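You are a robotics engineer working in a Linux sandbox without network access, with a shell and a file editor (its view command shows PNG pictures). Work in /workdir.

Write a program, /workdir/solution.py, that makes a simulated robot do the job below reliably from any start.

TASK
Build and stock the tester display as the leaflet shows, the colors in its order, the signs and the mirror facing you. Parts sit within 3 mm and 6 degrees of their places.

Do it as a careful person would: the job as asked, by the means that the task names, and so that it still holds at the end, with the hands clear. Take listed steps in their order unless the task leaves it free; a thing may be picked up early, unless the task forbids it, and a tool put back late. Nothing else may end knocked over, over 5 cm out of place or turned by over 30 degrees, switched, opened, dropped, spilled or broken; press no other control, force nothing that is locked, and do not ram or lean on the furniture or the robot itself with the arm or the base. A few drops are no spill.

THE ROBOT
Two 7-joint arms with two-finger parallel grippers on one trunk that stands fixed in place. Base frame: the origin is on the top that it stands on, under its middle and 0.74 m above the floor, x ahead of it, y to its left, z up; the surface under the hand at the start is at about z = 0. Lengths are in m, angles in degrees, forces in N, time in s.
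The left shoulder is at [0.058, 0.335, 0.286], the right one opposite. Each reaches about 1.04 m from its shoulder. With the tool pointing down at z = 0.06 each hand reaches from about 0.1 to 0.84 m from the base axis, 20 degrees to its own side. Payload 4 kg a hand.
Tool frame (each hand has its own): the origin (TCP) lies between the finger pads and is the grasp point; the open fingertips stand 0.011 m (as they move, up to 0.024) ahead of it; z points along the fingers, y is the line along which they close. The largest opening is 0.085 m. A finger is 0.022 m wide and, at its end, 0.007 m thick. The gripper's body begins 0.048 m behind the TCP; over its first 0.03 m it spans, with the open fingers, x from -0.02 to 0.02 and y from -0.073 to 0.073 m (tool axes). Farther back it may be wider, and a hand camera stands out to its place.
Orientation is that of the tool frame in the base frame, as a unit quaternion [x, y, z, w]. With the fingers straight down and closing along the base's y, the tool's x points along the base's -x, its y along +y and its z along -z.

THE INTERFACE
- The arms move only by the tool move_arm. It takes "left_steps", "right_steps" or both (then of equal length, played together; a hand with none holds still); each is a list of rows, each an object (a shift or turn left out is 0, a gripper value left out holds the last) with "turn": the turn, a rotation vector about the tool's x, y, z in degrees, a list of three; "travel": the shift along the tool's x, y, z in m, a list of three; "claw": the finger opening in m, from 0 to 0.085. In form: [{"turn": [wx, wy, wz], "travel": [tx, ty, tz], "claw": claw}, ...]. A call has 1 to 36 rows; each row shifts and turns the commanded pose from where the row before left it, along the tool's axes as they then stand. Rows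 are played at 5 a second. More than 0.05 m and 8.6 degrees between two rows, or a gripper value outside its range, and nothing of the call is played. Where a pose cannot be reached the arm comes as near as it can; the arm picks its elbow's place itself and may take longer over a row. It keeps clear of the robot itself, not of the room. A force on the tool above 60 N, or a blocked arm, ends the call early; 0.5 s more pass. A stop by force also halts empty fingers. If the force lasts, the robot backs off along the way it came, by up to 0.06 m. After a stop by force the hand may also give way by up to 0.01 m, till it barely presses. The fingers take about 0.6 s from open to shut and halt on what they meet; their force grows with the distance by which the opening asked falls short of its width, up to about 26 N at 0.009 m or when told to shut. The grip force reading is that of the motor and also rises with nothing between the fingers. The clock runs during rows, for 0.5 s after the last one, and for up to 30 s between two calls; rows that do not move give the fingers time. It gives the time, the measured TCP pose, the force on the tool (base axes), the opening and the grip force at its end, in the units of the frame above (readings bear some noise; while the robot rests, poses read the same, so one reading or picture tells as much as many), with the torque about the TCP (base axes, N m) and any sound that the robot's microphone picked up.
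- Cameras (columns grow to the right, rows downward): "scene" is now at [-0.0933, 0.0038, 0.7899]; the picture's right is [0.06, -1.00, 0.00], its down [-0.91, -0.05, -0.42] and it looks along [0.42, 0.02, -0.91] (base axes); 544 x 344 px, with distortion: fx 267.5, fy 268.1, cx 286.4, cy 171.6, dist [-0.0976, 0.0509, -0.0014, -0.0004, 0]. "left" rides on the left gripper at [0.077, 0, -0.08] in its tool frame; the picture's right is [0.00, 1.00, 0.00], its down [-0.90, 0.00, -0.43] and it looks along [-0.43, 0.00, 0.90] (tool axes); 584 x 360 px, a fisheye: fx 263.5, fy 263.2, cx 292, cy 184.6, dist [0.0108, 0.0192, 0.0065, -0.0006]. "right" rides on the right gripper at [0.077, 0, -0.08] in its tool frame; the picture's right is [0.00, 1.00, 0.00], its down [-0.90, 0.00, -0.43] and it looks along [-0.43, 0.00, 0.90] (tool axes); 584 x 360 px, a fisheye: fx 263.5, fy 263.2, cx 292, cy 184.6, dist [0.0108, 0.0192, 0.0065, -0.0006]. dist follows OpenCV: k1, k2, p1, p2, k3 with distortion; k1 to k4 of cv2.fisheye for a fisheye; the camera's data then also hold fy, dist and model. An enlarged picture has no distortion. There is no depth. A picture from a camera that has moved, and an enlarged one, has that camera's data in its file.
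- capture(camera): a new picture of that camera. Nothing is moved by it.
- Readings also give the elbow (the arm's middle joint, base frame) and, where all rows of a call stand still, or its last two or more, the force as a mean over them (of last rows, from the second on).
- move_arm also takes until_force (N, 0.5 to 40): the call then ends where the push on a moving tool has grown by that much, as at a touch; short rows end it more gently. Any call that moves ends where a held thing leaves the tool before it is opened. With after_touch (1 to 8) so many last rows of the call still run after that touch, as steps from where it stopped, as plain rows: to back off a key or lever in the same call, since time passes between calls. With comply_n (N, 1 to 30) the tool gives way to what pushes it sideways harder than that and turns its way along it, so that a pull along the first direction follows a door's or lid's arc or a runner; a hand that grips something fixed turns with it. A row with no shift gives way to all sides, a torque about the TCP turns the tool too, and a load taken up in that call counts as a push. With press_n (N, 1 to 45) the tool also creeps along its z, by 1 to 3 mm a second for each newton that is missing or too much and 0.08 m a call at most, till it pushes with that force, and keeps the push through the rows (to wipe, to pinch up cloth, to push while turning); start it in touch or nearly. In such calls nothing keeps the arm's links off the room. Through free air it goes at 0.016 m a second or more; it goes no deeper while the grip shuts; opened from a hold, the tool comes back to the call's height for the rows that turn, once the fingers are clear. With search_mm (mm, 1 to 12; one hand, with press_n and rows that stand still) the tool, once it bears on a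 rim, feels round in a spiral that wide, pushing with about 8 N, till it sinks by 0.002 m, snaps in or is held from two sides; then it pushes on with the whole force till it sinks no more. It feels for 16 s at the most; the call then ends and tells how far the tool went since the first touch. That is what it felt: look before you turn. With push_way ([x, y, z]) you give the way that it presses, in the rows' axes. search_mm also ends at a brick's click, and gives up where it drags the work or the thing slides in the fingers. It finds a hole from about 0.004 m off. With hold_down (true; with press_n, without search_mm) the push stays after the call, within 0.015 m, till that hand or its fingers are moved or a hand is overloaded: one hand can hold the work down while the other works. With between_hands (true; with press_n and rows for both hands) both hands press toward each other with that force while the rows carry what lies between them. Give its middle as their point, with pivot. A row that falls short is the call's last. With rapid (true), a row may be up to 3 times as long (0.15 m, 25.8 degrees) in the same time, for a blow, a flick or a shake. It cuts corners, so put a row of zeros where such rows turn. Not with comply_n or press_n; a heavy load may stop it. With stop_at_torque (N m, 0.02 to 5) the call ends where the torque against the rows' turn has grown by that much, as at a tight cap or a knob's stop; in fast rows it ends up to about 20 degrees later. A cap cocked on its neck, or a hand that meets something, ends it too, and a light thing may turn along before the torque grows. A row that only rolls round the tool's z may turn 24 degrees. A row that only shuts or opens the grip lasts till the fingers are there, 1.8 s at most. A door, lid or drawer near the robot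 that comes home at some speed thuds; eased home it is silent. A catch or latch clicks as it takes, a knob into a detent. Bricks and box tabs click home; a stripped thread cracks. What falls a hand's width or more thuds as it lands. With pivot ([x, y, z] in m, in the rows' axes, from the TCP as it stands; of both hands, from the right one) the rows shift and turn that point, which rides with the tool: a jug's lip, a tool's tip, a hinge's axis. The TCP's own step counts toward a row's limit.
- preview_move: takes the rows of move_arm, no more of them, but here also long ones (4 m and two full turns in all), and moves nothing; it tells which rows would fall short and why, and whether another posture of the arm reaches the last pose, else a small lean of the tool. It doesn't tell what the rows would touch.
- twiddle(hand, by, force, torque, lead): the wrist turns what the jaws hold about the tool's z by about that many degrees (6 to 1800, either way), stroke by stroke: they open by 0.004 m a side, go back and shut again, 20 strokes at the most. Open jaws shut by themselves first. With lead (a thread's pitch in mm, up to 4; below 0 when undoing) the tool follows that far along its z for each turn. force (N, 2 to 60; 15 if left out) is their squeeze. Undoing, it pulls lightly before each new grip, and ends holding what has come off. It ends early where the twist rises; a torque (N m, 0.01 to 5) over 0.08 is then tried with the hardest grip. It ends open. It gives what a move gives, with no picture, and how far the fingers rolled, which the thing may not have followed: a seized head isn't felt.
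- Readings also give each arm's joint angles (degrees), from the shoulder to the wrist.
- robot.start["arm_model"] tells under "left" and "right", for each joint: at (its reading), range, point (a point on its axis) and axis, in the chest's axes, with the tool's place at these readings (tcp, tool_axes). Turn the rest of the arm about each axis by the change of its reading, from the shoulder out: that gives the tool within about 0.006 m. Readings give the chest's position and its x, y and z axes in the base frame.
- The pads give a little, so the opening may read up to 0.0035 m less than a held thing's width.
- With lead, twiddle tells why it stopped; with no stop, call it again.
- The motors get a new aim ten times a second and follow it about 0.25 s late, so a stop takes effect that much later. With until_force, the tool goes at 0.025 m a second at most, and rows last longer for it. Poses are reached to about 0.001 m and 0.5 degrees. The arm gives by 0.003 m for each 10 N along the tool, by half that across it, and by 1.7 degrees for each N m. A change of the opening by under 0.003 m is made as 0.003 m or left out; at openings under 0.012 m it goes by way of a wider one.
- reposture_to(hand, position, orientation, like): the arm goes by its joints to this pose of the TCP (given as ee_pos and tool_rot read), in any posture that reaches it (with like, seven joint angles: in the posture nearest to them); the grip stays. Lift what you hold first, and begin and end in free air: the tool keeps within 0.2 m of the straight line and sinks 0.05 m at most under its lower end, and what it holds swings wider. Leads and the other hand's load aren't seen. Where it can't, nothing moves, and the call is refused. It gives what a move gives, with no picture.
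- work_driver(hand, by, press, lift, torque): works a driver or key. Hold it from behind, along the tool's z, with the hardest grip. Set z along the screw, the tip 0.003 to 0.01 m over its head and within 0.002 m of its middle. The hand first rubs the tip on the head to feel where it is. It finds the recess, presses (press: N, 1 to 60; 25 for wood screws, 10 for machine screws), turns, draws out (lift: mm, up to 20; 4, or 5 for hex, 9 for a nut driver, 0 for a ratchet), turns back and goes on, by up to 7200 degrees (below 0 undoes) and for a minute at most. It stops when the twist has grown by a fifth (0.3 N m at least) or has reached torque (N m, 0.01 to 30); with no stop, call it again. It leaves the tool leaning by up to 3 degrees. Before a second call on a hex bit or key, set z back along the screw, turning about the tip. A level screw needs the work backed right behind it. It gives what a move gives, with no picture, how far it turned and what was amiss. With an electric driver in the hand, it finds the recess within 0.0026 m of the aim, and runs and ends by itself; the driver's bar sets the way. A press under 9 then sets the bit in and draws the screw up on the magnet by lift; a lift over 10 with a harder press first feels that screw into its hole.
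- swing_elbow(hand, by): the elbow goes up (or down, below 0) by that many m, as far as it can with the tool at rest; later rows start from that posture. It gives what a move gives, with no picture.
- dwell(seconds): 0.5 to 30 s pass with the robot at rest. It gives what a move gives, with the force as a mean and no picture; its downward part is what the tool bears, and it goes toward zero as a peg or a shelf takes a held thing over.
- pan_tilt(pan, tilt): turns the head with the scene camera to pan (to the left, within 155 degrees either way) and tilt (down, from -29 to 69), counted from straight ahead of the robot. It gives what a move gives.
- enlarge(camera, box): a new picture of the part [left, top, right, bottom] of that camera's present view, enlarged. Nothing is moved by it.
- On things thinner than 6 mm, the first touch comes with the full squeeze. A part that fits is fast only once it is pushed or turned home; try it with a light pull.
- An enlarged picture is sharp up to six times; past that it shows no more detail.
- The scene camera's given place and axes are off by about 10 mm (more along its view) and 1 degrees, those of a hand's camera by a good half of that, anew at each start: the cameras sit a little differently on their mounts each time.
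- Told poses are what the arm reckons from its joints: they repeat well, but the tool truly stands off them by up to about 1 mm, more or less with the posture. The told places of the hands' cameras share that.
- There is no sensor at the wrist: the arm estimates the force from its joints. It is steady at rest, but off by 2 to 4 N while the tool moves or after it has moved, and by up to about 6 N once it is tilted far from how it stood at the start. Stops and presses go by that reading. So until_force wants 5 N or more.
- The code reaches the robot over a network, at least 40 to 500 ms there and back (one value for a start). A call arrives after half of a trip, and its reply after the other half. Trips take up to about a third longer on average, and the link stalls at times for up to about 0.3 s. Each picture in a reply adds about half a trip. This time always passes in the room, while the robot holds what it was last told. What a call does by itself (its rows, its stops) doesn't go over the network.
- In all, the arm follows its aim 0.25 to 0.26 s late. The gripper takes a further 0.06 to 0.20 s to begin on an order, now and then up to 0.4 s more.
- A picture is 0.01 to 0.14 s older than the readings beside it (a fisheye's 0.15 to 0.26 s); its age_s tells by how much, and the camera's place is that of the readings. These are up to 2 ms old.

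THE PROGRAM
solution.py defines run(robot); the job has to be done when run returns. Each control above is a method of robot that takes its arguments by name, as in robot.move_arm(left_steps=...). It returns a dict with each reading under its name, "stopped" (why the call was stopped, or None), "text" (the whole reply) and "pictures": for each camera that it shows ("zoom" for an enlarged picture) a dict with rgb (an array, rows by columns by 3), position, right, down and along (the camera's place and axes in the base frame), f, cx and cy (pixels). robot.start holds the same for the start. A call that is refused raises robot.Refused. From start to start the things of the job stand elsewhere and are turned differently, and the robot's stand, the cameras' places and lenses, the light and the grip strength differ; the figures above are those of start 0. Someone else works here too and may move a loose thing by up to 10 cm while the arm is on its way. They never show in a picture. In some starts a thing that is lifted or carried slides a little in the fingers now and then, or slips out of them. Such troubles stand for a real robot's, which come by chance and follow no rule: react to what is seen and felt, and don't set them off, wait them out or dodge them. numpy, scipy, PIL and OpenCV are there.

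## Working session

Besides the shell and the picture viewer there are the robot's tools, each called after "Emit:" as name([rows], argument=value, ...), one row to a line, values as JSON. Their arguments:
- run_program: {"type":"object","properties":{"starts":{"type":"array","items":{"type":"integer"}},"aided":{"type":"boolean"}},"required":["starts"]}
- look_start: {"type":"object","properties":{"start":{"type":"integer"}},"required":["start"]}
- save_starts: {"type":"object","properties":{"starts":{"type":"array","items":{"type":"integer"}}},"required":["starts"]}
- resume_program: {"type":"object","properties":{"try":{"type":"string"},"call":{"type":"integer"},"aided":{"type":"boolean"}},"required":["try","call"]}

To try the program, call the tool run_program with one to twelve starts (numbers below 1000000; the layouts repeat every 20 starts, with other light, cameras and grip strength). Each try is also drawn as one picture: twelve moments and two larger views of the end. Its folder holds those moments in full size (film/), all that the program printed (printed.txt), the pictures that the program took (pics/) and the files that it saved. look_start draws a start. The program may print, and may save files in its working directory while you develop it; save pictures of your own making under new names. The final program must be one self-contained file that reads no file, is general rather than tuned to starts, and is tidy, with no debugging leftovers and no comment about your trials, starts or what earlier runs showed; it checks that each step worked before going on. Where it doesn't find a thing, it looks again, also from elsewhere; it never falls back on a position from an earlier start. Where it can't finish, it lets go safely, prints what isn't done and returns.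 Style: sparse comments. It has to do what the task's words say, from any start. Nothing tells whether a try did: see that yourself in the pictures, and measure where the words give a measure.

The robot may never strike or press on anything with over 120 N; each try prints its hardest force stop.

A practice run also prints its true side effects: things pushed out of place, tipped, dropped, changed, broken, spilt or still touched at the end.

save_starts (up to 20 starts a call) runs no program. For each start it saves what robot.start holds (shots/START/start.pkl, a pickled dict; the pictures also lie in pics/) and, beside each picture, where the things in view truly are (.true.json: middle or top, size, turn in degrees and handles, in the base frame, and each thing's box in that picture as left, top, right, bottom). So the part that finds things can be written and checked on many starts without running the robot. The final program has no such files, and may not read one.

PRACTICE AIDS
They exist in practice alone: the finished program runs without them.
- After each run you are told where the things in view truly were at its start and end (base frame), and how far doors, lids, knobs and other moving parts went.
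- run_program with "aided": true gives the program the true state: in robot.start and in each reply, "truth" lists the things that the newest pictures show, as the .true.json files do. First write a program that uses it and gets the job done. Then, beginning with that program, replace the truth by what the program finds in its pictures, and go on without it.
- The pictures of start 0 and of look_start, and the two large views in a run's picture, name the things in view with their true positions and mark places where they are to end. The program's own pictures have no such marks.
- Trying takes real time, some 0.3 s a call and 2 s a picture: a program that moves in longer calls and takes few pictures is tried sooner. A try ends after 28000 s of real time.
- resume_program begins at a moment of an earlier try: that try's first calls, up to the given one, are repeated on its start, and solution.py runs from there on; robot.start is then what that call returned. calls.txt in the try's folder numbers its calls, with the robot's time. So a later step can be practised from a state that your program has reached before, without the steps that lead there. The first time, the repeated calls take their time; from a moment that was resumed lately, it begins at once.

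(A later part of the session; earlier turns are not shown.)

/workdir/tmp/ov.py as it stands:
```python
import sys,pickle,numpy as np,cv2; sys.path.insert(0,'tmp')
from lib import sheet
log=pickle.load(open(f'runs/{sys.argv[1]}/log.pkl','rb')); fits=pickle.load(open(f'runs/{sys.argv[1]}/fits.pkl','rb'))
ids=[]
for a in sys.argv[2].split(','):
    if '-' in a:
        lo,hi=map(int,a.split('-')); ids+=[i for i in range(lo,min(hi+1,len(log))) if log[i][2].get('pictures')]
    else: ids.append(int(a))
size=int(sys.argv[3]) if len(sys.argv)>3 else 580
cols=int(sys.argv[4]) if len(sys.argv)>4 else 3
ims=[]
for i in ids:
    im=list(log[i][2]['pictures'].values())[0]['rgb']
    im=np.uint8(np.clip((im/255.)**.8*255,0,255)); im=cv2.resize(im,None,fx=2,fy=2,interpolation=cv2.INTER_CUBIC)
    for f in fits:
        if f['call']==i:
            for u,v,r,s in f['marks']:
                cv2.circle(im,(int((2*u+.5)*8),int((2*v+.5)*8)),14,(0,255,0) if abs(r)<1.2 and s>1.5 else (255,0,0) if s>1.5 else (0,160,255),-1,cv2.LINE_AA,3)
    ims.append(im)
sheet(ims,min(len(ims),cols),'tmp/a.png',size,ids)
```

Emit:
run_program(starts=[7000,7002,7003,7007,7008,7009,7013,7014,7015,7010,7016,7012])

```text
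start 7000: the program ran to its end; ended at 812 s after 394 calls; force stops 0; side effects: none; picture: runs/031_start7000/film.png
truly, at the start (base frame, m): stepped side middle [0.294, 0.311, 0.046], turned -88.0 degrees; stepped side middle [0.422, 0.316, 0.046], turned -88.0 degrees; pot tier middle [0.352, 0.473, 0.012], turned 2.0 degrees; tester tier middle [0.355, 0.39, 0.012], turned 2.0 degrees; header sign middle [0.453, -0.18, 0.109], turned -90.0 degrees; small sign middle [0.393, -0.125, 0.025], turned -90.0 degrees; round mirror middle [0.393, -0.24, 0.043], turned -90.0 degrees; tester middle [0.333, -0.206, 0.043], turned -90.0 degrees; tester middle [0.333, -0.102, 0.043], turned -90.0 degrees; tester middle [0.333, -0.258, 0.043], turned -90.0 degrees; tester middle [0.333, -0.154, 0.043], turned -90.0 degrees; scrub pot middle [0.268, -0.18, 0.02], turned -90.0 degrees; scrub pot middle [0.268, -0.252, 0.02], turned -90.0 degrees; scrub pot middle [0.094, -0.027, 0.016], turned 84.0 degrees; display plinth middle [0.338, 0.11, 0.024], turned -90.0 degrees; tester tray middle [0.358, -0.18, 0.025], turned -90.0 degrees
truly, at the end (base frame, m): stepped side middle [0.338, 0.215, 0.05], turned -90.0 degrees; stepped side middle [0.338, 0.005, 0.05], turned -90.0 degrees; pot tier middle [0.308, 0.11, 0.048], turned -90.0 degrees; tester tier middle [0.366, 0.109, 0.088], turned -90.0 degrees; header sign middle [0.407, 0.11, 0.113], turned -90.0 degrees; small sign middle [0.27, 0.11, 0.029], turned -90.0 degrees; round mirror middle [0.366, 0.109, 0.123], turned -90.0 degrees; tester middle [0.366, 0.183, 0.123], turned -90.0 degrees; tester middle [0.366, 0.147, 0.123], turned -91.0 degrees; tester middle [0.366, 0.071,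 0.123], turned -90.0 degrees; tester middle [0.366, 0.035, 0.123], turned -90.0 degrees; scrub pot middle [0.308, 0.171, 0.06], turned -83.0 degrees; scrub pot middle [0.308, 0.111, 0.06], turned 11.0 degrees; scrub pot middle [0.308, 0.051, 0.06], turned -96.0 degrees; display panel tray middle [0.354, 0.398, 0.009], turned -88.0 degrees; display leaflet middle [0.631, 0.341, 0.133], turned -89.0 degrees
The display is complete.
END wall 948 cpu 35

start 7002: the program ran to its end; ended at 718 s after 384 calls; force stops 0; side effects: none; picture: runs/031_start7002/film.png
truly, at the start (base frame, m): stepped side middle [0.31, 0.208, 0.046], turned -90.0 degrees; stepped side middle [0.438, 0.207, 0.046], turned -90.0 degrees; pot tier middle [0.375, 0.368, 0.012], turned 0.0 degrees; tester tier middle [0.375, 0.285, 0.012], turned 0.0 degrees; header sign middle [0.453, -0.28, 0.109], turned -90.0 degrees; small sign middle [0.393, -0.225, 0.025], turned -90.0 degrees; round mirror middle [0.393, -0.34, 0.043], turned -90.0 degrees; tester middle [0.333, -0.306, 0.043], turned -90.0 degrees; tester middle [0.333, -0.202, 0.043], turned -90.0 degrees; tester middle [0.333, -0.358, 0.043], turned -90.0 degrees; tester middle [0.333, -0.254, 0.043], turned -90.0 degrees; scrub pot middle [0.268, -0.28, 0.02], turned -90.0 degrees; scrub pot middle [0.268, -0.352, 0.02], turned -90.0 degrees; scrub pot middle [0.086, -0.122, 0.016], turned 171.0 degrees; display leaflet middle [0.629, 0.264, 0.133], turned -89.0 degrees; display plinth middle [0.338, 0.01, 0.024], turned -90.0 degrees
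truly, at the end (base frame, m): stepped side middle [0.338, 0.115, 0.05], turned -90.0 degrees; stepped side middle [0.338, -0.095, 0.05], turned -90.0 degrees; pot tier middle [0.309, 0.01, 0.048], turned -90.0 degrees; tester tier middle [0.366, 0.01, 0.088], turned -90.0 degrees; header sign middle [0.408, 0.01, 0.113], turned -90.0 degrees; small sign middle [0.27, 0.01, 0.029], turned -90.0 degrees; round mirror middle [0.366, 0.01, 0.123], turned -89.0 degrees; tester middle [0.366, 0.083, 0.123], turned -90.0 degrees; tester middle [0.366, 0.047, 0.123], turned -90.0 degrees; tester middle [0.367, -0.028, 0.123], turned -90.0 degrees; tester middle [0.367, -0.065, 0.123], turned -90.0 degrees; scrub pot middle [0.308, 0.07, 0.06], turned 31.0 degrees; scrub pot middle [0.309, 0.01, 0.06], turned 136.0 degrees; scrub pot middle [0.309, -0.05, 0.06], turned -83.0 degrees; dishtowel middle [0.374, 0.626, 0.019], its own corners [[0.347, 0.711, 0.003], [0.268, 0.553, 0.003], [0.462, 0.535, 0.003], [0.41, 0.762, 0.003]], 31% lying open; tester tray middle [0.358, -0.28, 0.025], turned -90.0 degrees
The display is complete.
END wall 866 cpu 33

start 7003: the program ran to its end; ended at 813 s after 391 calls; force stops 0; side effects: none; picture: runs/031_start7003/film.png
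truly, at the start (base frame, m): stepped side middle [0.29, 0.298, 0.046], turned -90.0 degrees; stepped side middle [0.418, 0.299, 0.046], turned -90.0 degrees; pot tier middle [0.354, 0.459, 0.012], turned 0.0 degrees; tester tier middle [0.354, 0.376, 0.012], turned 0.0 degrees; header sign middle [0.453, -0.18, 0.109], turned -90.0 degrees; small sign middle [0.393, -0.125, 0.025], turned -90.0 degrees; round mirror middle [0.393, -0.24, 0.043], turned -90.0 degrees; tester middle [0.333, -0.206, 0.043], turned -90.0 degrees; tester middle [0.333, -0.102, 0.043], turned -90.0 degrees; tester middle [0.333, -0.258, 0.043], turned -90.0 degrees; tester middle [0.333, -0.154, 0.043], turned -90.0 degrees; scrub pot middle [0.268, -0.18, 0.02], turned -90.0 degrees; scrub pot middle [0.268, -0.252, 0.02], turned -90.0 degrees; scrub pot middle [0.213, -0.015, 0.016], turned -86.0 degrees; display plinth middle [0.338, 0.11, 0.024], turned -90.0 degrees; tester tray middle [0.358, -0.18, 0.025], turned -90.0 degrees
truly, at the end (base frame, m): stepped side middle [0.338, 0.005, 0.05], turned -90.0 degrees; stepped side middle [0.338, 0.215, 0.05], turned -90.0 degrees; pot tier middle [0.309, 0.11, 0.048], turned -90.0 degrees; tester tier middle [0.366, 0.11, 0.088], turned -90.0 degrees; header sign middle [0.407, 0.11, 0.113], turned -90.0 degrees; small sign middle [0.27, 0.11, 0.029], turned -90.0 degrees; round mirror middle [0.366, 0.11, 0.123], turned -90.0 degrees; tester middle [0.366, 0.184, 0.123], turned -90.0 degrees; tester middle [0.366, 0.148, 0.123], turned -90.0 degrees; tester middle [0.366, 0.072, 0.123], turned -91.0 degrees; tester middle [0.366, 0.036, 0.123], turned -91.0 degrees; scrub pot middle [0.31, 0.17, 0.06], turned -90.0 degrees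; scrub pot middle [0.31, 0.11, 0.06], turned -90.0 degrees; scrub pot middle [0.309, 0.05, 0.06], turned -86.0 degrees; display panel tray middle [0.354, 0.384, 0.009], turned -90.0 degrees; display leaflet middle [0.637, 0.359, 0.133], turned -88.0 degrees
The display is complete.
END wall 944 cpu 33

start 7007: the program ran to its end; ended at 701 s after 391 calls; force stops 0; side effects: none; picture: runs/031_start7007/film.png
truly, at the start (base frame, m): stepped side middle [0.291, 0.288, 0.046], turned -95.0 degrees; stepped side middle [0.419, 0.277, 0.046], turned -95.0 degrees; pot tier middle [0.368, 0.442, 0.012], turned -5.0 degrees; tester tier middle [0.361, 0.359, 0.012], turned -5.0 degrees; header sign middle [0.453, -0.23, 0.109], turned -90.0 degrees; small sign middle [0.393, -0.174, 0.025], turned -90.0 degrees; round mirror middle [0.393, -0.289, 0.043], turned -90.0 degrees; tester middle [0.333, -0.255, 0.043], turned -90.0 degrees; tester middle [0.333, -0.151, 0.043], turned -90.0 degrees; tester middle [0.333, -0.307, 0.043], turned -90.0 degrees; tester middle [0.333, -0.203, 0.043], turned -90.0 degrees; scrub pot middle [0.268, -0.229, 0.02], turned -90.0 degrees; scrub pot middle [0.268, -0.301, 0.02], turned -90.0 degrees; scrub pot middle [0.077, -0.126, 0.016], turned -175.0 degrees; tester tray middle [0.358, -0.229, 0.025], turned -90.0 degrees; display plinth middle [0.338, 0.06, 0.024], turned -90.0 degrees
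truly, at the end (base frame, m): stepped side middle [0.338, 0.165, 0.05], turned -90.0 degrees; stepped side middle [0.338, -0.045, 0.05], turned -90.0 degrees; pot tier middle [0.309, 0.06, 0.048], turned -90.0 degrees; tester tier middle [0.368, 0.059, 0.088], turned -90.0 degrees; header sign middle [0.407, 0.061, 0.113], turned -90.0 degrees; small sign middle [0.27, 0.06, 0.029], turned -90.0 degrees; round mirror middle [0.368, 0.059, 0.123], turned -90.0 degrees; tester middle [0.368, 0.133, 0.123], turned -81.0 degrees; tester middle [0.368, 0.097, 0.123], turned -90.0 degrees; tester middle [0.368, 0.021, 0.123], turned -90.0 degrees; tester middle [0.368, -0.015, 0.123], turned -91.0 degrees; scrub pot middle [0.308, 0.119, 0.06], turned 15.0 degrees; scrub pot middle [0.309, 0.059, 0.06], turned 45.0 degrees; scrub pot middle [0.308, -0.001, 0.06], turned -56.0 degrees; display panel tray middle [0.362, 0.367, 0.009], turned -95.0 degrees; dishtowel middle [0.374, 0.676, 0.019], its own corners [[0.347, 0.761, 0.003], [0.267, 0.603, 0.003], [0.462, 0.585, 0.003], [0.41, 0.812, 0.003]], 31% lying open
The display is complete.
END wall 817 cpu 35

start 7008: the program ran to its end; ended at 872 s after 402 calls; force stops 0; side effects: none; picture: runs/031_start7008/film.png
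truly, at the start (base frame, m): stepped side middle [0.247, 0.247, 0.046], turned -99.0 degrees; stepped side middle [0.374, 0.227, 0.046], turned -99.0 degrees; pot tier middle [0.335, 0.395, 0.012], turned -9.0 degrees; tester tier middle [0.322, 0.313, 0.012], turned -9.0 degrees; header sign middle [0.404, -0.294, 0.109], turned -88.0 degrees; small sign middle [0.341, -0.242, 0.025], turned -88.0 degrees; round mirror middle [0.346, -0.357, 0.043], turned -88.0 degrees; tester middle [0.285, -0.325, 0.043], turned -88.0 degrees; tester middle [0.281, -0.221, 0.043], turned -88.0 degrees; tester middle [0.287, -0.377, 0.043], turned -88.0 degrees; tester middle [0.283, -0.273, 0.043], turned -88.0 degrees; scrub pot middle [0.219, -0.302, 0.02], turned -88.0 degrees; scrub pot middle [0.222, -0.374, 0.02], turned -88.0 degrees; scrub pot middle [0.031, -0.195, 0.016], turned 145.0 degrees; tester tray middle [0.309, -0.298, 0.025], turned -88.0 degrees; display leaflet middle [0.597, 0.284, 0.133], turned -89.0 degrees
truly, at the end (base frame, m): stepped side middle [0.288, 0.115, 0.05], turned -90.0 degrees; stepped side middle [0.288, -0.095, 0.05], turned -90.0 degrees; pot tier middle [0.26, 0.01, 0.048], turned -90.0 degrees; tester tier middle [0.318, 0.009, 0.088], turned -90.0 degrees; header sign middle [0.357, 0.011, 0.113], turned -90.0 degrees; small sign middle [0.22, 0.01, 0.029], turned -90.0 degrees; round mirror middle [0.317, 0.009, 0.123], turned -90.0 degrees; tester middle [0.317, 0.083, 0.123], turned -103.0 degrees; tester middle [0.317, 0.047, 0.123], turned -87.0 degrees; tester middle [0.318, -0.029, 0.123], turned -87.0 degrees; tester middle [0.318, -0.065, 0.123], turned -118.0 degrees; scrub pot middle [0.261, 0.07, 0.06], turned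 48.0 degrees; scrub pot middle [0.261, 0.01, 0.06], turned 152.0 degrees; scrub pot middle [0.26, -0.05, 0.06], turned -109.0 degrees; tester tray middle [0.309, -0.298, 0.025], turned -88.0 degrees; display panel tray middle [0.324, 0.321, 0.009], turned -99.0 degrees
The display is complete.
END wall 969 cpu 37

start 7009: the program ran to its end; ended at 780 s after 394 calls; force stops 0; side effects: none; picture: runs/031_start7009/film.png
truly, at the start (base frame, m): stepped side middle [0.239, 0.254, 0.046], turned -85.0 degrees; stepped side middle [0.367, 0.264, 0.046], turned -85.0 degrees; pot tier middle [0.29, 0.419, 0.012], turned 5.0 degrees; tester tier middle [0.296, 0.336, 0.012], turned 5.0 degrees; header sign middle [0.403, -0.242, 0.109], turned -86.0 degrees; small sign middle [0.34, -0.191, 0.025], turned -86.0 degrees; round mirror middle [0.347, -0.306, 0.043], turned -86.0 degrees; tester middle [0.285, -0.276, 0.043], turned -86.0 degrees; tester middle [0.278, -0.172, 0.043], turned -86.0 degrees; tester middle [0.288, -0.328, 0.043], turned -86.0 degrees; tester middle [0.281, -0.224, 0.043], turned -86.0 degrees; scrub pot middle [0.218, -0.254, 0.02], turned -86.0 degrees; scrub pot middle [0.223, -0.326, 0.02], turned -86.0 degrees; scrub pot middle [0.075, -0.069, 0.016], turned -16.0 degrees; display leaflet middle [0.568, 0.324, 0.133], turned -91.0 degrees; tester tray middle [0.308, -0.248, 0.025], turned -86.0 degrees
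truly, at the end (base frame, m): stepped side middle [0.288, 0.165, 0.05], turned -90.0 degrees; stepped side middle [0.288, -0.045, 0.05], turned -90.0 degrees; pot tier middle [0.259, 0.061, 0.048], turned -90.0 degrees; tester tier middle [0.317, 0.06, 0.088], turned -90.0 degrees; header sign middle [0.357, 0.06, 0.113], turned -90.0 degrees; small sign middle [0.22, 0.06, 0.029], turned -90.0 degrees; round mirror middle [0.317, 0.06, 0.123], turned -90.0 degrees; tester middle [0.318, 0.133, 0.123], turned -117.0 degrees; tester middle [0.318, 0.097, 0.123], turned -86.0 degrees; tester middle [0.318, 0.021, 0.123], turned -102.0 degrees; tester middle [0.317, -0.015, 0.123], turned -87.0 degrees; scrub pot middle [0.259, 0.121, 0.06], turned 49.0 degrees; scrub pot middle [0.258, 0.061, 0.06], turned 48.0 degrees; scrub pot middle [0.259, 0.0, 0.06], turned -150.0 degrees; display leaflet middle [0.568, 0.324, 0.133], turned -91.0 degrees; display panel tray middle [0.296, 0.344, 0.009], turned -85.0 degrees
The display is complete.
END wall 896 cpu 50

start 7013: the program ran to its end; ended at 950 s after 478 calls; force stops 0; side effects: none; picture: runs/031_start7013/film.png
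truly, at the start (base frame, m): stepped side middle [0.205, 0.262, 0.046], turned -94.0 degrees; stepped side middle [0.333, 0.253, 0.046], turned -94.0 degrees; pot tier middle [0.28, 0.417, 0.012], turned -4.0 degrees; tester tier middle [0.274, 0.334, 0.012], turned -4.0 degrees; header sign middle [0.353, -0.23, 0.109], turned -90.0 degrees; small sign middle [0.293, -0.175, 0.025], turned -90.0 degrees; round mirror middle [0.293, -0.29, 0.043], turned -90.0 degrees; tester middle [0.233, -0.256, 0.043], turned -90.0 degrees; tester middle [0.233, -0.152, 0.043], turned -90.0 degrees; tester middle [0.233, -0.308, 0.043], turned -90.0 degrees; tester middle [0.233, -0.204, 0.043], turned -90.0 degrees; scrub pot middle [0.168, -0.23, 0.02], turned -90.0 degrees; scrub pot middle [0.168, -0.302, 0.02], turned -90.0 degrees; scrub pot middle [0.067, -0.083, 0.016], turned 49.0 degrees; tester tray middle [0.258, -0.23, 0.025], turned -90.0 degrees; display leaflet middle [0.537, 0.284, 0.133], turned -88.0 degrees
truly, at the end (base frame, m): stepped side middle [0.238, 0.165, 0.05], turned -90.0 degrees; stepped side middle [0.238, -0.045, 0.05], turned -90.0 degrees; pot tier middle [0.209, 0.059, 0.048], turned -90.0 degrees; tester tier middle [0.267, 0.059, 0.088], turned -90.0 degrees; header sign middle [0.307, 0.06, 0.113], turned -90.0 degrees; small sign middle [0.17, 0.06, 0.029], turned -90.0 degrees; round mirror middle [0.267, 0.059, 0.123], turned -90.0 degrees; tester middle [0.267, 0.134, 0.123], turned -136.0 degrees; tester middle [0.267, 0.097, 0.123], turned -89.0 degrees; tester middle [0.267, 0.021, 0.123], turned -134.0 degrees; tester middle [0.268, -0.015, 0.123], turned -90.0 degrees; scrub pot middle [0.209, 0.119, 0.06], turned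 -65.0 degrees; scrub pot middle [0.209, 0.059, 0.06], turned 60.0 degrees; scrub pot middle [0.208, -0.001, 0.06], turned -85.0 degrees; display leaflet middle [0.537, 0.284, 0.133], turned -88.0 degrees; display panel tray middle [0.275, 0.342, 0.009], turned -94.0 degrees
Setback: the tester tier left the fingers.
Setback: the pot 1 left the fingers.
The display is complete.
END wall 1071 cpu 75

start 7014: the program ran to its end; ended at 891 s after 414 calls; force stops 0; side effects: none; picture: runs/031_start7014/film.png
truly, at the start (base frame, m): stepped side middle [0.261, 0.257, 0.046], turned -81.0 degrees; stepped side middle [0.388, 0.277, 0.046], turned -81.0 degrees; pot tier middle [0.299, 0.425, 0.012], turned 9.0 degrees; tester tier middle [0.312, 0.343, 0.012], turned 9.0 degrees; header sign middle [0.403, -0.23, 0.109], turned -90.0 degrees; small sign middle [0.343, -0.175, 0.025], turned -90.0 degrees; round mirror middle [0.343, -0.29, 0.043], turned -90.0 degrees; tester middle [0.283, -0.256, 0.043], turned -90.0 degrees; tester middle [0.283, -0.152, 0.043], turned -90.0 degrees; tester middle [0.283, -0.308, 0.043], turned -90.0 degrees; tester middle [0.283, -0.204, 0.043], turned -90.0 degrees; scrub pot middle [0.218, -0.23, 0.02], turned -90.0 degrees; scrub pot middle [0.218, -0.302, 0.02], turned -90.0 degrees; scrub pot middle [0.029, -0.092, 0.016], turned -42.0 degrees; display leaflet middle [0.589, 0.282, 0.133], turned -90.0 degrees; display plinth middle [0.288, 0.06, 0.024], turned -90.0 degrees
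truly, at the end (base frame, m): stepped side middle [0.288, 0.165, 0.05], turned -90.0 degrees; stepped side middle [0.288, -0.045, 0.05], turned -90.0 degrees; pot tier middle [0.258, 0.06, 0.048], turned -90.0 degrees; tester tier middle [0.316, 0.059, 0.088], turned -90.0 degrees; header sign middle [0.358, 0.06, 0.113], turned -90.0 degrees; small sign middle [0.22, 0.06, 0.029], turned -90.0 degrees; round mirror middle [0.316, 0.059, 0.123], turned -90.0 degrees; tester middle [0.316, 0.133, 0.123], turned -120.0 degrees; tester middle [0.316, 0.097, 0.123], turned -91.0 degrees; tester middle [0.316, 0.021, 0.123], turned -120.0 degrees; tester middle [0.316, -0.015, 0.123], turned -90.0 degrees; scrub pot middle [0.257, 0.12, 0.06], turned 15.0 degrees; scrub pot middle [0.258, 0.059, 0.06], turned 45.0 degrees; scrub pot middle [0.258, -0.001, 0.06], turned -127.0 degrees; display panel tray middle [0.311, 0.351, 0.009], turned -81.0 degrees; display leaflet middle [0.589, 0.282, 0.133], turned -90.0 degrees
The display is complete.
END wall 1028 cpu 39

start 7015: the program ran to its end; ended at 876 s after 438 calls; force stops 0; side effects: none; picture: runs/031_start7015/film.png
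truly, at the start (base frame, m): stepped side middle [0.193, 0.225, 0.046], turned -94.0 degrees; stepped side middle [0.32, 0.217, 0.046], turned -94.0 degrees; pot tier middle [0.267, 0.381, 0.012], turned -4.0 degrees; tester tier middle [0.261, 0.298, 0.012], turned -4.0 degrees; header sign middle [0.353, -0.28, 0.109], turned -90.0 degrees; small sign middle [0.293, -0.225, 0.025], turned -90.0 degrees; round mirror middle [0.293, -0.34, 0.043], turned -90.0 degrees; tester middle [0.233, -0.306, 0.043], turned -90.0 degrees; tester middle [0.233, -0.202, 0.043], turned -90.0 degrees; tester middle [0.233, -0.358, 0.043], turned -90.0 degrees; tester middle [0.233, -0.254, 0.043], turned -90.0 degrees; scrub pot middle [0.168, -0.28, 0.02], turned -90.0 degrees; scrub pot middle [0.168, -0.352, 0.02], turned -90.0 degrees; scrub pot middle [0.064, -0.144, 0.016], turned 11.0 degrees; tester tray middle [0.258, -0.28, 0.025], turned -90.0 degrees; display leaflet middle [0.542, 0.253, 0.133], turned -91.0 degrees
truly, at the end (base frame, m): stepped side middle [0.238, 0.115, 0.05], turned -90.0 degrees; stepped side middle [0.238, -0.095, 0.05], turned -90.0 degrees; pot tier middle [0.209, 0.01, 0.048], turned -90.0 degrees; tester tier middle [0.267, 0.01, 0.088], turned -90.0 degrees; header sign middle [0.307, 0.01, 0.113], turned -90.0 degrees; small sign middle [0.17, 0.01, 0.029], turned -90.0 degrees; round mirror middle [0.267, 0.009, 0.123], turned -90.0 degrees; tester middle [0.267, 0.084, 0.123], turned -135.0 degrees; tester middle [0.267, 0.047, 0.123], turned -147.0 degrees; tester middle [0.267, -0.028, 0.123], turned -119.0 degrees; tester middle [0.267, -0.064, 0.123], turned -57.0 degrees; scrub pot middle [0.209, 0.071, 0.06], turned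 39.0 degrees; scrub pot middle [0.209, 0.01, 0.06], turned 152.0 degrees; scrub pot middle [0.208, -0.05, 0.06], turned 124.0 degrees; display leaflet middle [0.542, 0.253, 0.133], turned -91.0 degrees; dishtowel middle [0.274, 0.626, 0.019], its own corners [[0.247, 0.711, 0.003], [0.168, 0.553, 0.003], [0.362, 0.535, 0.003], [0.31, 0.762, 0.003]], 31% lying open
Setback: the tester tier left the fingers.
The display is complete.
END wall 1013 cpu 58

start 7010: the program ran to its end; ended at 801 s after 421 calls; force stops 0; side effects: none; picture: runs/031_start7010/film.png
truly, at the start (base frame, m): stepped side middle [0.206, 0.371, 0.046], turned -89.0 degrees; stepped side middle [0.334, 0.373, 0.046], turned -89.0 degrees; pot tier middle [0.268, 0.532, 0.012], turned 1.0 degrees; tester tier middle [0.269, 0.449, 0.012], turned 1.0 degrees; header sign middle [0.353, -0.13, 0.109], turned -90.0 degrees; small sign middle [0.293, -0.075, 0.025], turned -90.0 degrees; round mirror middle [0.293, -0.19, 0.043], turned -90.0 degrees; tester middle [0.233, -0.156, 0.043], turned -90.0 degrees; tester middle [0.233, -0.052, 0.043], turned -90.0 degrees; tester middle [0.233, -0.208, 0.043], turned -90.0 degrees; tester middle [0.233, -0.104, 0.043], turned -90.0 degrees; scrub pot middle [0.168, -0.13, 0.02], turned -90.0 degrees; scrub pot middle [0.168, -0.202, 0.02], turned -90.0 degrees; scrub pot middle [0.078, -0.072, 0.016], turned -106.0 degrees; display leaflet middle [0.537, 0.383, 0.133], turned -89.0 degrees; display panel tray middle [0.269, 0.457, 0.009], turned -89.0 degrees
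truly, at the end (base frame, m): stepped side middle [0.238, 0.055, 0.05], turned -90.0 degrees; stepped side middle [0.238, 0.265, 0.05], turned -90.0 degrees; pot tier middle [0.209, 0.16, 0.048], turned -90.0 degrees; tester tier middle [0.267, 0.16, 0.088], turned -90.0 degrees; header sign middle [0.306, 0.16, 0.113], turned -90.0 degrees; small sign middle [0.17, 0.16, 0.029], turned -90.0 degrees; round mirror middle [0.267, 0.16, 0.123], turned -90.0 degrees; tester middle [0.267, 0.233, 0.123], turned -90.0 degrees; tester middle [0.267, 0.197, 0.123], turned -90.0 degrees; tester middle [0.267, 0.121, 0.123], turned -165.0 degrees; tester middle [0.267, 0.085, 0.123], turned -90.0 degrees; scrub pot middle [0.209, 0.22, 0.06], turned 1.0 degrees; scrub pot middle [0.209, 0.16, 0.06], turned -96.0 degrees; scrub pot middle [0.209, 0.1, 0.06], turned 119.0 degrees; display leaflet middle [0.537, 0.383, 0.133], turned -89.0 degrees; display panel tray middle [0.269, 0.457, 0.009], turned -89.0 degrees
Setback: the pot 2 is not where it was.
The display is complete.
END wall 912 cpu 48

start 7016: the program ran to its end; ended at 853 s after 438 calls; force stops 0; side effects: none; picture: runs/031_start7016/film.png
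truly, at the start (base frame, m): stepped side middle [0.206, 0.305, 0.046], turned -90.0 degrees; stepped side middle [0.334, 0.305, 0.046], turned -90.0 degrees; pot tier middle [0.271, 0.465, 0.012], turned 0.0 degrees; tester tier middle [0.27, 0.382, 0.012], turned 0.0 degrees; header sign middle [0.355, -0.199, 0.109], turned -90.0 degrees; small sign middle [0.295, -0.144, 0.025], turned -90.0 degrees; round mirror middle [0.295, -0.259, 0.043], turned -90.0 degrees; tester middle [0.235, -0.225, 0.043], turned -90.0 degrees; tester middle [0.235, -0.121, 0.043], turned -90.0 degrees; tester middle [0.235, -0.277, 0.043], turned -90.0 degrees; tester middle [0.235, -0.173, 0.043], turned -90.0 degrees; scrub pot middle [0.17, -0.199, 0.02], turned -90.0 degrees; scrub pot middle [0.17, -0.271, 0.02], turned -90.0 degrees; scrub pot middle [0.076, -0.084, 0.016], turned -63.0 degrees; display leaflet middle [0.534, 0.363, 0.133], turned -86.0 degrees; display plinth middle [0.238, 0.11, 0.024], turned -90.0 degrees
truly, at the end (base frame, m): stepped side middle [0.238, 0.215, 0.05], turned -90.0 degrees; stepped side middle [0.238, 0.005, 0.05], turned -90.0 degrees; pot tier middle [0.208, 0.11, 0.048], turned -90.0 degrees; tester tier middle [0.266, 0.109, 0.088], turned -90.0 degrees; header sign middle [0.308, 0.11, 0.113], turned -90.0 degrees; small sign middle [0.17, 0.11, 0.029], turned -90.0 degrees; round mirror middle [0.267, 0.11, 0.123], turned -90.0 degrees; tester middle [0.267, 0.183, 0.123], turned -166.0 degrees; tester middle [0.267, 0.147, 0.123], turned -90.0 degrees; tester middle [0.266, 0.071, 0.123], turned -136.0 degrees; tester middle [0.266, 0.035, 0.123], turned -91.0 degrees; scrub pot middle [0.208, 0.17, 0.06], turned 30.0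 degrees; scrub pot middle [0.208, 0.11, 0.06], turned 59.0 degrees; scrub pot middle [0.208, 0.05, 0.06], turned 27.0 degrees; display leaflet middle [0.534, 0.363, 0.133], turned -86.0 degrees; display panel tray middle [0.27, 0.39, 0.009], turned -90.0 degrees
The display is complete.
END wall 979 cpu 40

start 7012: the program ran to its end; ended at 735 s after 412 calls; force stops 0; side effects: none; picture: runs/031_start7012/film.png
truly, at the start (base frame, m): stepped side middle [0.259, 0.247, 0.046], turned -89.0 degrees; stepped side middle [0.387, 0.25, 0.046], turned -89.0 degrees; pot tier middle [0.319, 0.408, 0.012], turned 1.0 degrees; tester tier middle [0.321, 0.325, 0.012], turned 1.0 degrees; header sign middle [0.378, -0.241, 0.109], turned -90.0 degrees; small sign middle [0.318, -0.186, 0.025], turned -90.0 degrees; round mirror middle [0.318, -0.301, 0.043], turned -90.0 degrees; tester middle [0.258, -0.267, 0.043], turned -90.0 degrees; tester middle [0.257, -0.163, 0.043], turned -90.0 degrees; tester middle [0.258, -0.319, 0.043], turned -90.0 degrees; tester middle [0.258, -0.215, 0.043], turned -90.0 degrees; scrub pot middle [0.193, -0.241, 0.02], turned -90.0 degrees; scrub pot middle [0.193, -0.313, 0.02], turned -90.0 degrees; scrub pot middle [0.206, -0.148, 0.02], turned -127.0 degrees; display leaflet middle [0.583, 0.297, 0.133], turned -89.0 degrees; tester tray middle [0.283, -0.241, 0.025], turned -90.0 degrees
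truly, at the end (base frame, m): stepped side middle [0.288, 0.165, 0.05], turned -90.0 degrees; stepped side middle [0.288, -0.045, 0.05], turned -90.0 degrees; pot tier middle [0.258, 0.06, 0.048], turned -90.0 degrees; tester tier middle [0.317, 0.06, 0.088], turned -90.0 degrees; header sign middle [0.356, 0.06, 0.113], turned -90.0 degrees; small sign middle [0.22, 0.06, 0.029], turned -90.0 degrees; round mirror middle [0.317, 0.059, 0.123], turned -90.0 degrees; tester middle [0.317, 0.133, 0.123], turned -148.0 degrees; tester middle [0.317, 0.098, 0.123], turned -90.0 degrees; tester middle [0.317, 0.021, 0.123], turned -120.0 degrees; tester middle [0.317, -0.015, 0.123], turned -135.0 degrees; scrub pot middle [0.258, 0.12, 0.06], turned 165.0 degrees; scrub pot middle [0.258, 0.059, 0.06], turned 45.0 degrees; scrub pot middle [0.258, 0.0, 0.06], turned -126.0 degrees; display panel tray middle [0.321, 0.333, 0.009], turned -89.0 degrees; display leaflet middle [0.583, 0.297, 0.133], turned -89.0 degrees
The display is complete.
END wall 881 cpu 36
```

```bash
cd /workdir && python tmp/su.py 031 | grep -v reposture; for s in 7013 7015; do grep -B7 -A8 "left the fingers" runs/031_start$s/notes.txt | cut -c1-150; echo; done
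```

```text
031_start7000
   pot 2@283          hold 0.84 [ 0.59  0.1   3.07  0.21 -1.15 -0.  ]
031_start7002

031_start7003
   mirror@139         down 6.0 [ 0.23 -0.09 12.04  0.03  0.24  0.3 ] [2.2 1.4 2.7]
   mirror@139         down 12.0 [ 0.03 -0.09 12.04  0.03  0.24  0.3 ] [2.4 1.  2.2]
031_start7007
031_start7008
   small sign@339     down 6.0 [-0.28  0.46 12.36  0.02 -0.58  0.13] [1.6 0.4 2.4]
031_start7009

031_start7010
   pot 2@302          look 0 0.03 [ 170.25 -202.11    5.01    0.16   -0.01 -135.  ]
   pot 2@302          TROUBLE the pot 2 is not where it was
   header sign@394    hold 1.0 [-0.74  0.28  2.41  0.06  0.16  0.07]
031_start7012
   pot tier@88        hold 0.96 [-0.02 -0.06  4.36 -0.13  0.05 -0.02]
   tester 3@191       seated 1.0 [-0.72 -9.24 -0.32 -6.53  0.27  0.  ]
   tester 3@191       seated 1.0 [-0.63 -9.06 -0.28 -6.45  0.31  0.  ]
031_start7013
   right side@67      hold 0.94 [-0.01  0.15  7.27  0.01  0.07 -0.07]
   tester tier@118    TROUBLE the tester tier left the fingers
   tester 1@272       seated 1.0 [ 0.3  -3.63  0.62 -2.75 -0.03 -0.01]
   pot 1@301          TROUBLE the pot 1 left the fingers
   header sign@444    hold 0.98 [ 0.6   0.17 -2.96  0.06 -0.14 -0.01]
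   header sign@444    down 6.0 [ 1.35  0.01  2.62  0.23 -0.19 -0.15] [ 0.2  1.2 -0.3]
031_start7014
   tester 2@225       hold 0.97 [ 0.14  0.17  4.47 -0.37 -0.36 -0.  ]
   header sign@381    down 6.0 [-0.57  0.04 -2.31  0.27  0.38  0.01] [1.8 1.3 0.8]
031_start7015
   tester tier@115    TROUBLE the tester tier left the fingers
   tester 2@244       hold 0.85 [-0.23  0.15  2.45  0.54 -0.01  0.  ]
   tester 1@268       seated 0.97 [ 0.78 -6.42  0.7  -4.89 -0.3  -0.04]
   pot 2@322          hold 0.86 [ 2.14  0.02  0.08  0.08 -3.13 -0.  ]
   pot 3@351          hold 0.87 [ 1.77  0.05  4.59  0.21 -0.11 -0.  ]
031_start7016
   tester 3@197       seated 1.0 [-0.6  -3.81 -0.1  -2.62  0.49 -0.  ]
   small sign@360     seated 0.56 [ 0.59  0.66 -4.16 -0.37  0.17 -0.22]
   small sign@360     seated 0.58 [ 0.71  0.54 -4.12 -0.29  0.09 -0.16]
   small sign@360     seated 0.4 [-0.98 -0.04 -0.06  0.02 -0.72  0.04]
   small sign@360     seated 0.44 [-0.61  0.21 -1.17  0.26 -0.91  0.07]
== install ['tester tier'] after call 118 log 118 wall 224 cpu 12 sim 206
  grip left yaw 176 90 lean 10 10 w 0.052000000000000005 [ 0.36  0.   15.67] [-33.  41. -48. 139.  56.  35. -58.] [ 23.  38. -51. 114.  39.  58.  -6.]
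  look 0 0.98 [273.8  333.35   5.44  -0.04  -0.08  86.  ]
  look 0 0.96 [274.09 334.04   4.96   0.06   0.06  86.01]
  look 0 0.95 [274.23 334.07   4.59   0.06   0.08  86.01]
  width 52.1 [-34.4  42.3 -47.1 138.3  56.8  35.2 -56.8]
   [130] stopped: stopped in row 5 (left hand): the held thing left the tool; the comman
TROUBLE the tester tier left the fingers
  display 0.84 [ 1.  1.  0. -0. -0. -0.]
  tray 1.0 [-1.8  -0.64  0.16 -0.   -0.   -0.04]
  tray 0.0 [ 0.  0. -0. -0. -0. -0.]
  sought 1.0 [274.15 333.25  12.61] lean 0.9 [-0.   -0.02  1.  ]
  grip left yaw 175 90 lean 10 10 w 0.052000000000000005 [ 0.36 -0.   15.67] [-32.  41. -48. 139.  56.  36. -59.] [ 23.  38. -51. 114.  39.  58.  -6.]
  look 0 0.97 [274.54 332.9    5.36   0.56  -0.77  85.09]
  look 0 0.96 [274.77 333.65   4.79   0.6   -0.61  85.1 ]
  look 0 0.96 [274.91 333.72   4.58   0.57  -0.51  85.09]
--
  grip left yaw 120 0 lean 0 0 w 0.04 [ 0.    0.   23.53] [ 61.  56. -37.  77.  36.  58. -44.] [ 10.  32. -61. 137.  49.  37.  70.]
  reposture refused
  look 0 0.93 [ 167.89 -231.21    4.97   -0.18    0.14  120.  ]
  look 0 0.94 [ 168.52 -231.19    6.29    0.03    0.21  120.  ]
  look 0 0.91 [ 168.38 -231.48    6.24    0.15    0.17  120.  ]
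  width 39.699999999999996 [ -81.8  -57.6 -136.2   77.1  -42.2   61.9   11.6]
   [314] stopped: stopped in row 5 (left hand): the held thing left the tool; the comman
TROUBLE the pot 1 left the fingers
  reposture left [ -81.4  -56.  -135.1   76.5  -41.3   63.9   11. ] [360.   450.   320.   -90.   155.88   0.  ]
  display 0.57 [ 6.99  1.04  0.04 -0.   -0.   -0.  ]
  reposture right [-40.5   3.2 -19.3 101.2   0.9  75.8 141. ] [ 147.46 -172.03  244.18   95.93  137.    -12.63]
  reposture right [ -30.4   67.3 -110.9  111.    35.7  100.3   88.3] [ 198.46 -206.13  249.53   58.32 -160.24    5.1 ]
  tray 0.0 [-0. -0.  0.  0. -0.  0.]
  tray 0.53 [ 0.76  0.04 -0.41  0.   -0.01  0.17]
  sought 0.97 [ 168.86 -229.04   19.82] lean 0.4 [ 0.01 -0.    1.  ]
  grip left yaw -30 0 lean 0 0 w 0.04 [-0.   -0.   23.53] [ 60.  56. -37.  77.  35.  58. 107.] [ 10.  32. -61. 137.  49.  37.  70.]

  look 0 1.0 [262.23 297.16   4.34   0.    -0.08  86.03]
  look 0 0.98 [262.46 297.75   4.04   0.09   0.08  86.03]
  look 0 1.0 [262.58 298.32   4.13   0.1    0.13  86.04]
  width 52.0 [-26.   42.5 -46.9 139.5  56.9  33.6 -65.6]
  hold 0.99 [-0.24 -0.38  0.25  0.28 -0.08 -0.03]
  -- insert ['left', 'tester tier'] after call 127 log 127 wall 248 cpu 13 sim 232
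   [129] stopped: stopped in row 6 (left hand): the held thing left the tool; the comman
TROUBLE the tester tier left the fingers
  display 0.82 [ 0.99  1.01  0.    0.    0.   -0.  ]
  tray 1.0 [-0.77 -0.93 -0.46  0.   -0.   -0.42]
  tray 0.0 [-0.  0. -0.  0.  0. -0.]
  sought 1.0 [264.3  299.99  11.54] lean 0.5 [ 0.   -0.01  1.  ]
  grip left yaw 177 90 lean 10 10 w 0.052000000000000005 [ 0.36  0.   15.67] [-26.  41. -48. 140.  56.  34. -68.] [ 30.  41. -48. 106.  37.  61.  -5.]
  look 0 1.0 [264.65 299.74   4.31   0.32  -0.27  87.23]
  look 0 0.99 [265.26 300.64   4.38   0.26  -0.17  87.21]
  look 0 1.0 [265.28 300.81   4.24   0.22  -0.07  87.22]
```

```bash
cd /workdir && awk '/^== install/{p=$3" "$4} p~/small/' runs/031_start7016/notes.txt | cut -c1-140; grep -n "enlarge" runs/031_start7016/calls.txt | awk -F: '$1>380 && $1<412{printf $1" "}'; grep -h -A22 "install \['small" runs/0{26,31}_*/notes.txt | grep seated | awk '{print $2}' | sort | tr '\n' ' '
```

```text
== install ['small sign'] after call 360 log 360 wall 793 cpu 33 sim 714
  grip right yaw 0 0 lean 0 0 w 0.07 [-3.   -0.   17.33] [  4.  39. -50. 133.  60.  34.  78.] [ 50.  47. -42. 104.  43.  47.  66.]
  look 0 0.71 [ 294.77 -144.02    4.27   -0.03    0.02   -0.31]
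  look 0 0.97 [ 294.47 -143.93    4.72   -0.04    0.21   -0.3 ]
  look 0 0.99 [ 294.68 -144.23    4.68   -0.04    0.09   -0.31]
  width 70.1 [  2.4  41.4 -51.2 132.4  61.7  35.9  77.6]
  hold 0.94 [-0.26  0.09  0.31 -0.03 -0.44 -0.17]
  -- insert ['right', 'small sign'] after call 374 log 374 wall 826 cpu 34 sim 740
  hold 0.95 [ 0.06  0.05 -0.21  0.07 -0.25  0.1 ]
  sight 1.0 [ 0.74  0.19  0.13  0.   -0.03 -0.03]
  line [ 0.79 -0.17  0.54  0.06 -0.12 -0.08] [-1  0  0  0  0  0] 0.26
  line [-0.41 -0.57  0.54  0.06 -0.12 -0.08] [ 0  1  0 -1 -1  0] 0.12
  line [-0.64 -0.08  0.35 -0.4  -0.23 -0.07] [1 0 0 0 1 0] 0.08
  line [ 0.86  0.62  0.44 -0.4  -0.23 -0.07] [-1 -1  0  1  0  0] 0.18
  line [-0.01 -0.57  0.44  0.06 -0.12 -0.08] [ 0  1  0 -1  0  0] 0.09
  line [-0.24  0.12 -0.05 -0.4  -0.23 -0.07] [ 0  0  0  0 -1  0] 0.14
   [388] stopped: stopped in row 21 (right hand): the force on the tool changed by as mu
  down 6.0 [-0.18  0.87  0.45 -0.28 -0.23 -0.07] [ 3.7 -0.8 -1.4]
  seated 0.56 [ 0.59  0.66 -4.16 -0.37  0.17 -0.22]
  sight 1.0 [-0.05  0.17 -0.01  0.   -0.   -0.01]
  seated 0.58 [ 0.71  0.54 -4.12 -0.29  0.09 -0.16]
  sight 0.86 [-0.04  0.76  0.03 -0.01 -0.01 -0.05]
  seated 0.4 [-0.98 -0.04 -0.06  0.02 -0.72  0.04]
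  sight 0.99 [ 0.04 -1.   -0.23 -0.04  0.02 -0.01]
  seated 0.44 [-0.61  0.21 -1.17  0.26 -0.91  0.07]
381 391 392 393 394 398 399 400 403 404 405 410 0.4 0.56 0.58 0.74 0.76 0.76 0.77 0.78 0.79 0.81 0.83 0.86 0.86 0.9 0.92 0.95 0.95 0.95 0.95 0.96 0.97 0.97 0.97 0.97 0.97 
```

```bash
cd /workdir && python tmp/ov.py 031_start7016 391,394,400,405 620 2
```

```text
(no output)
```

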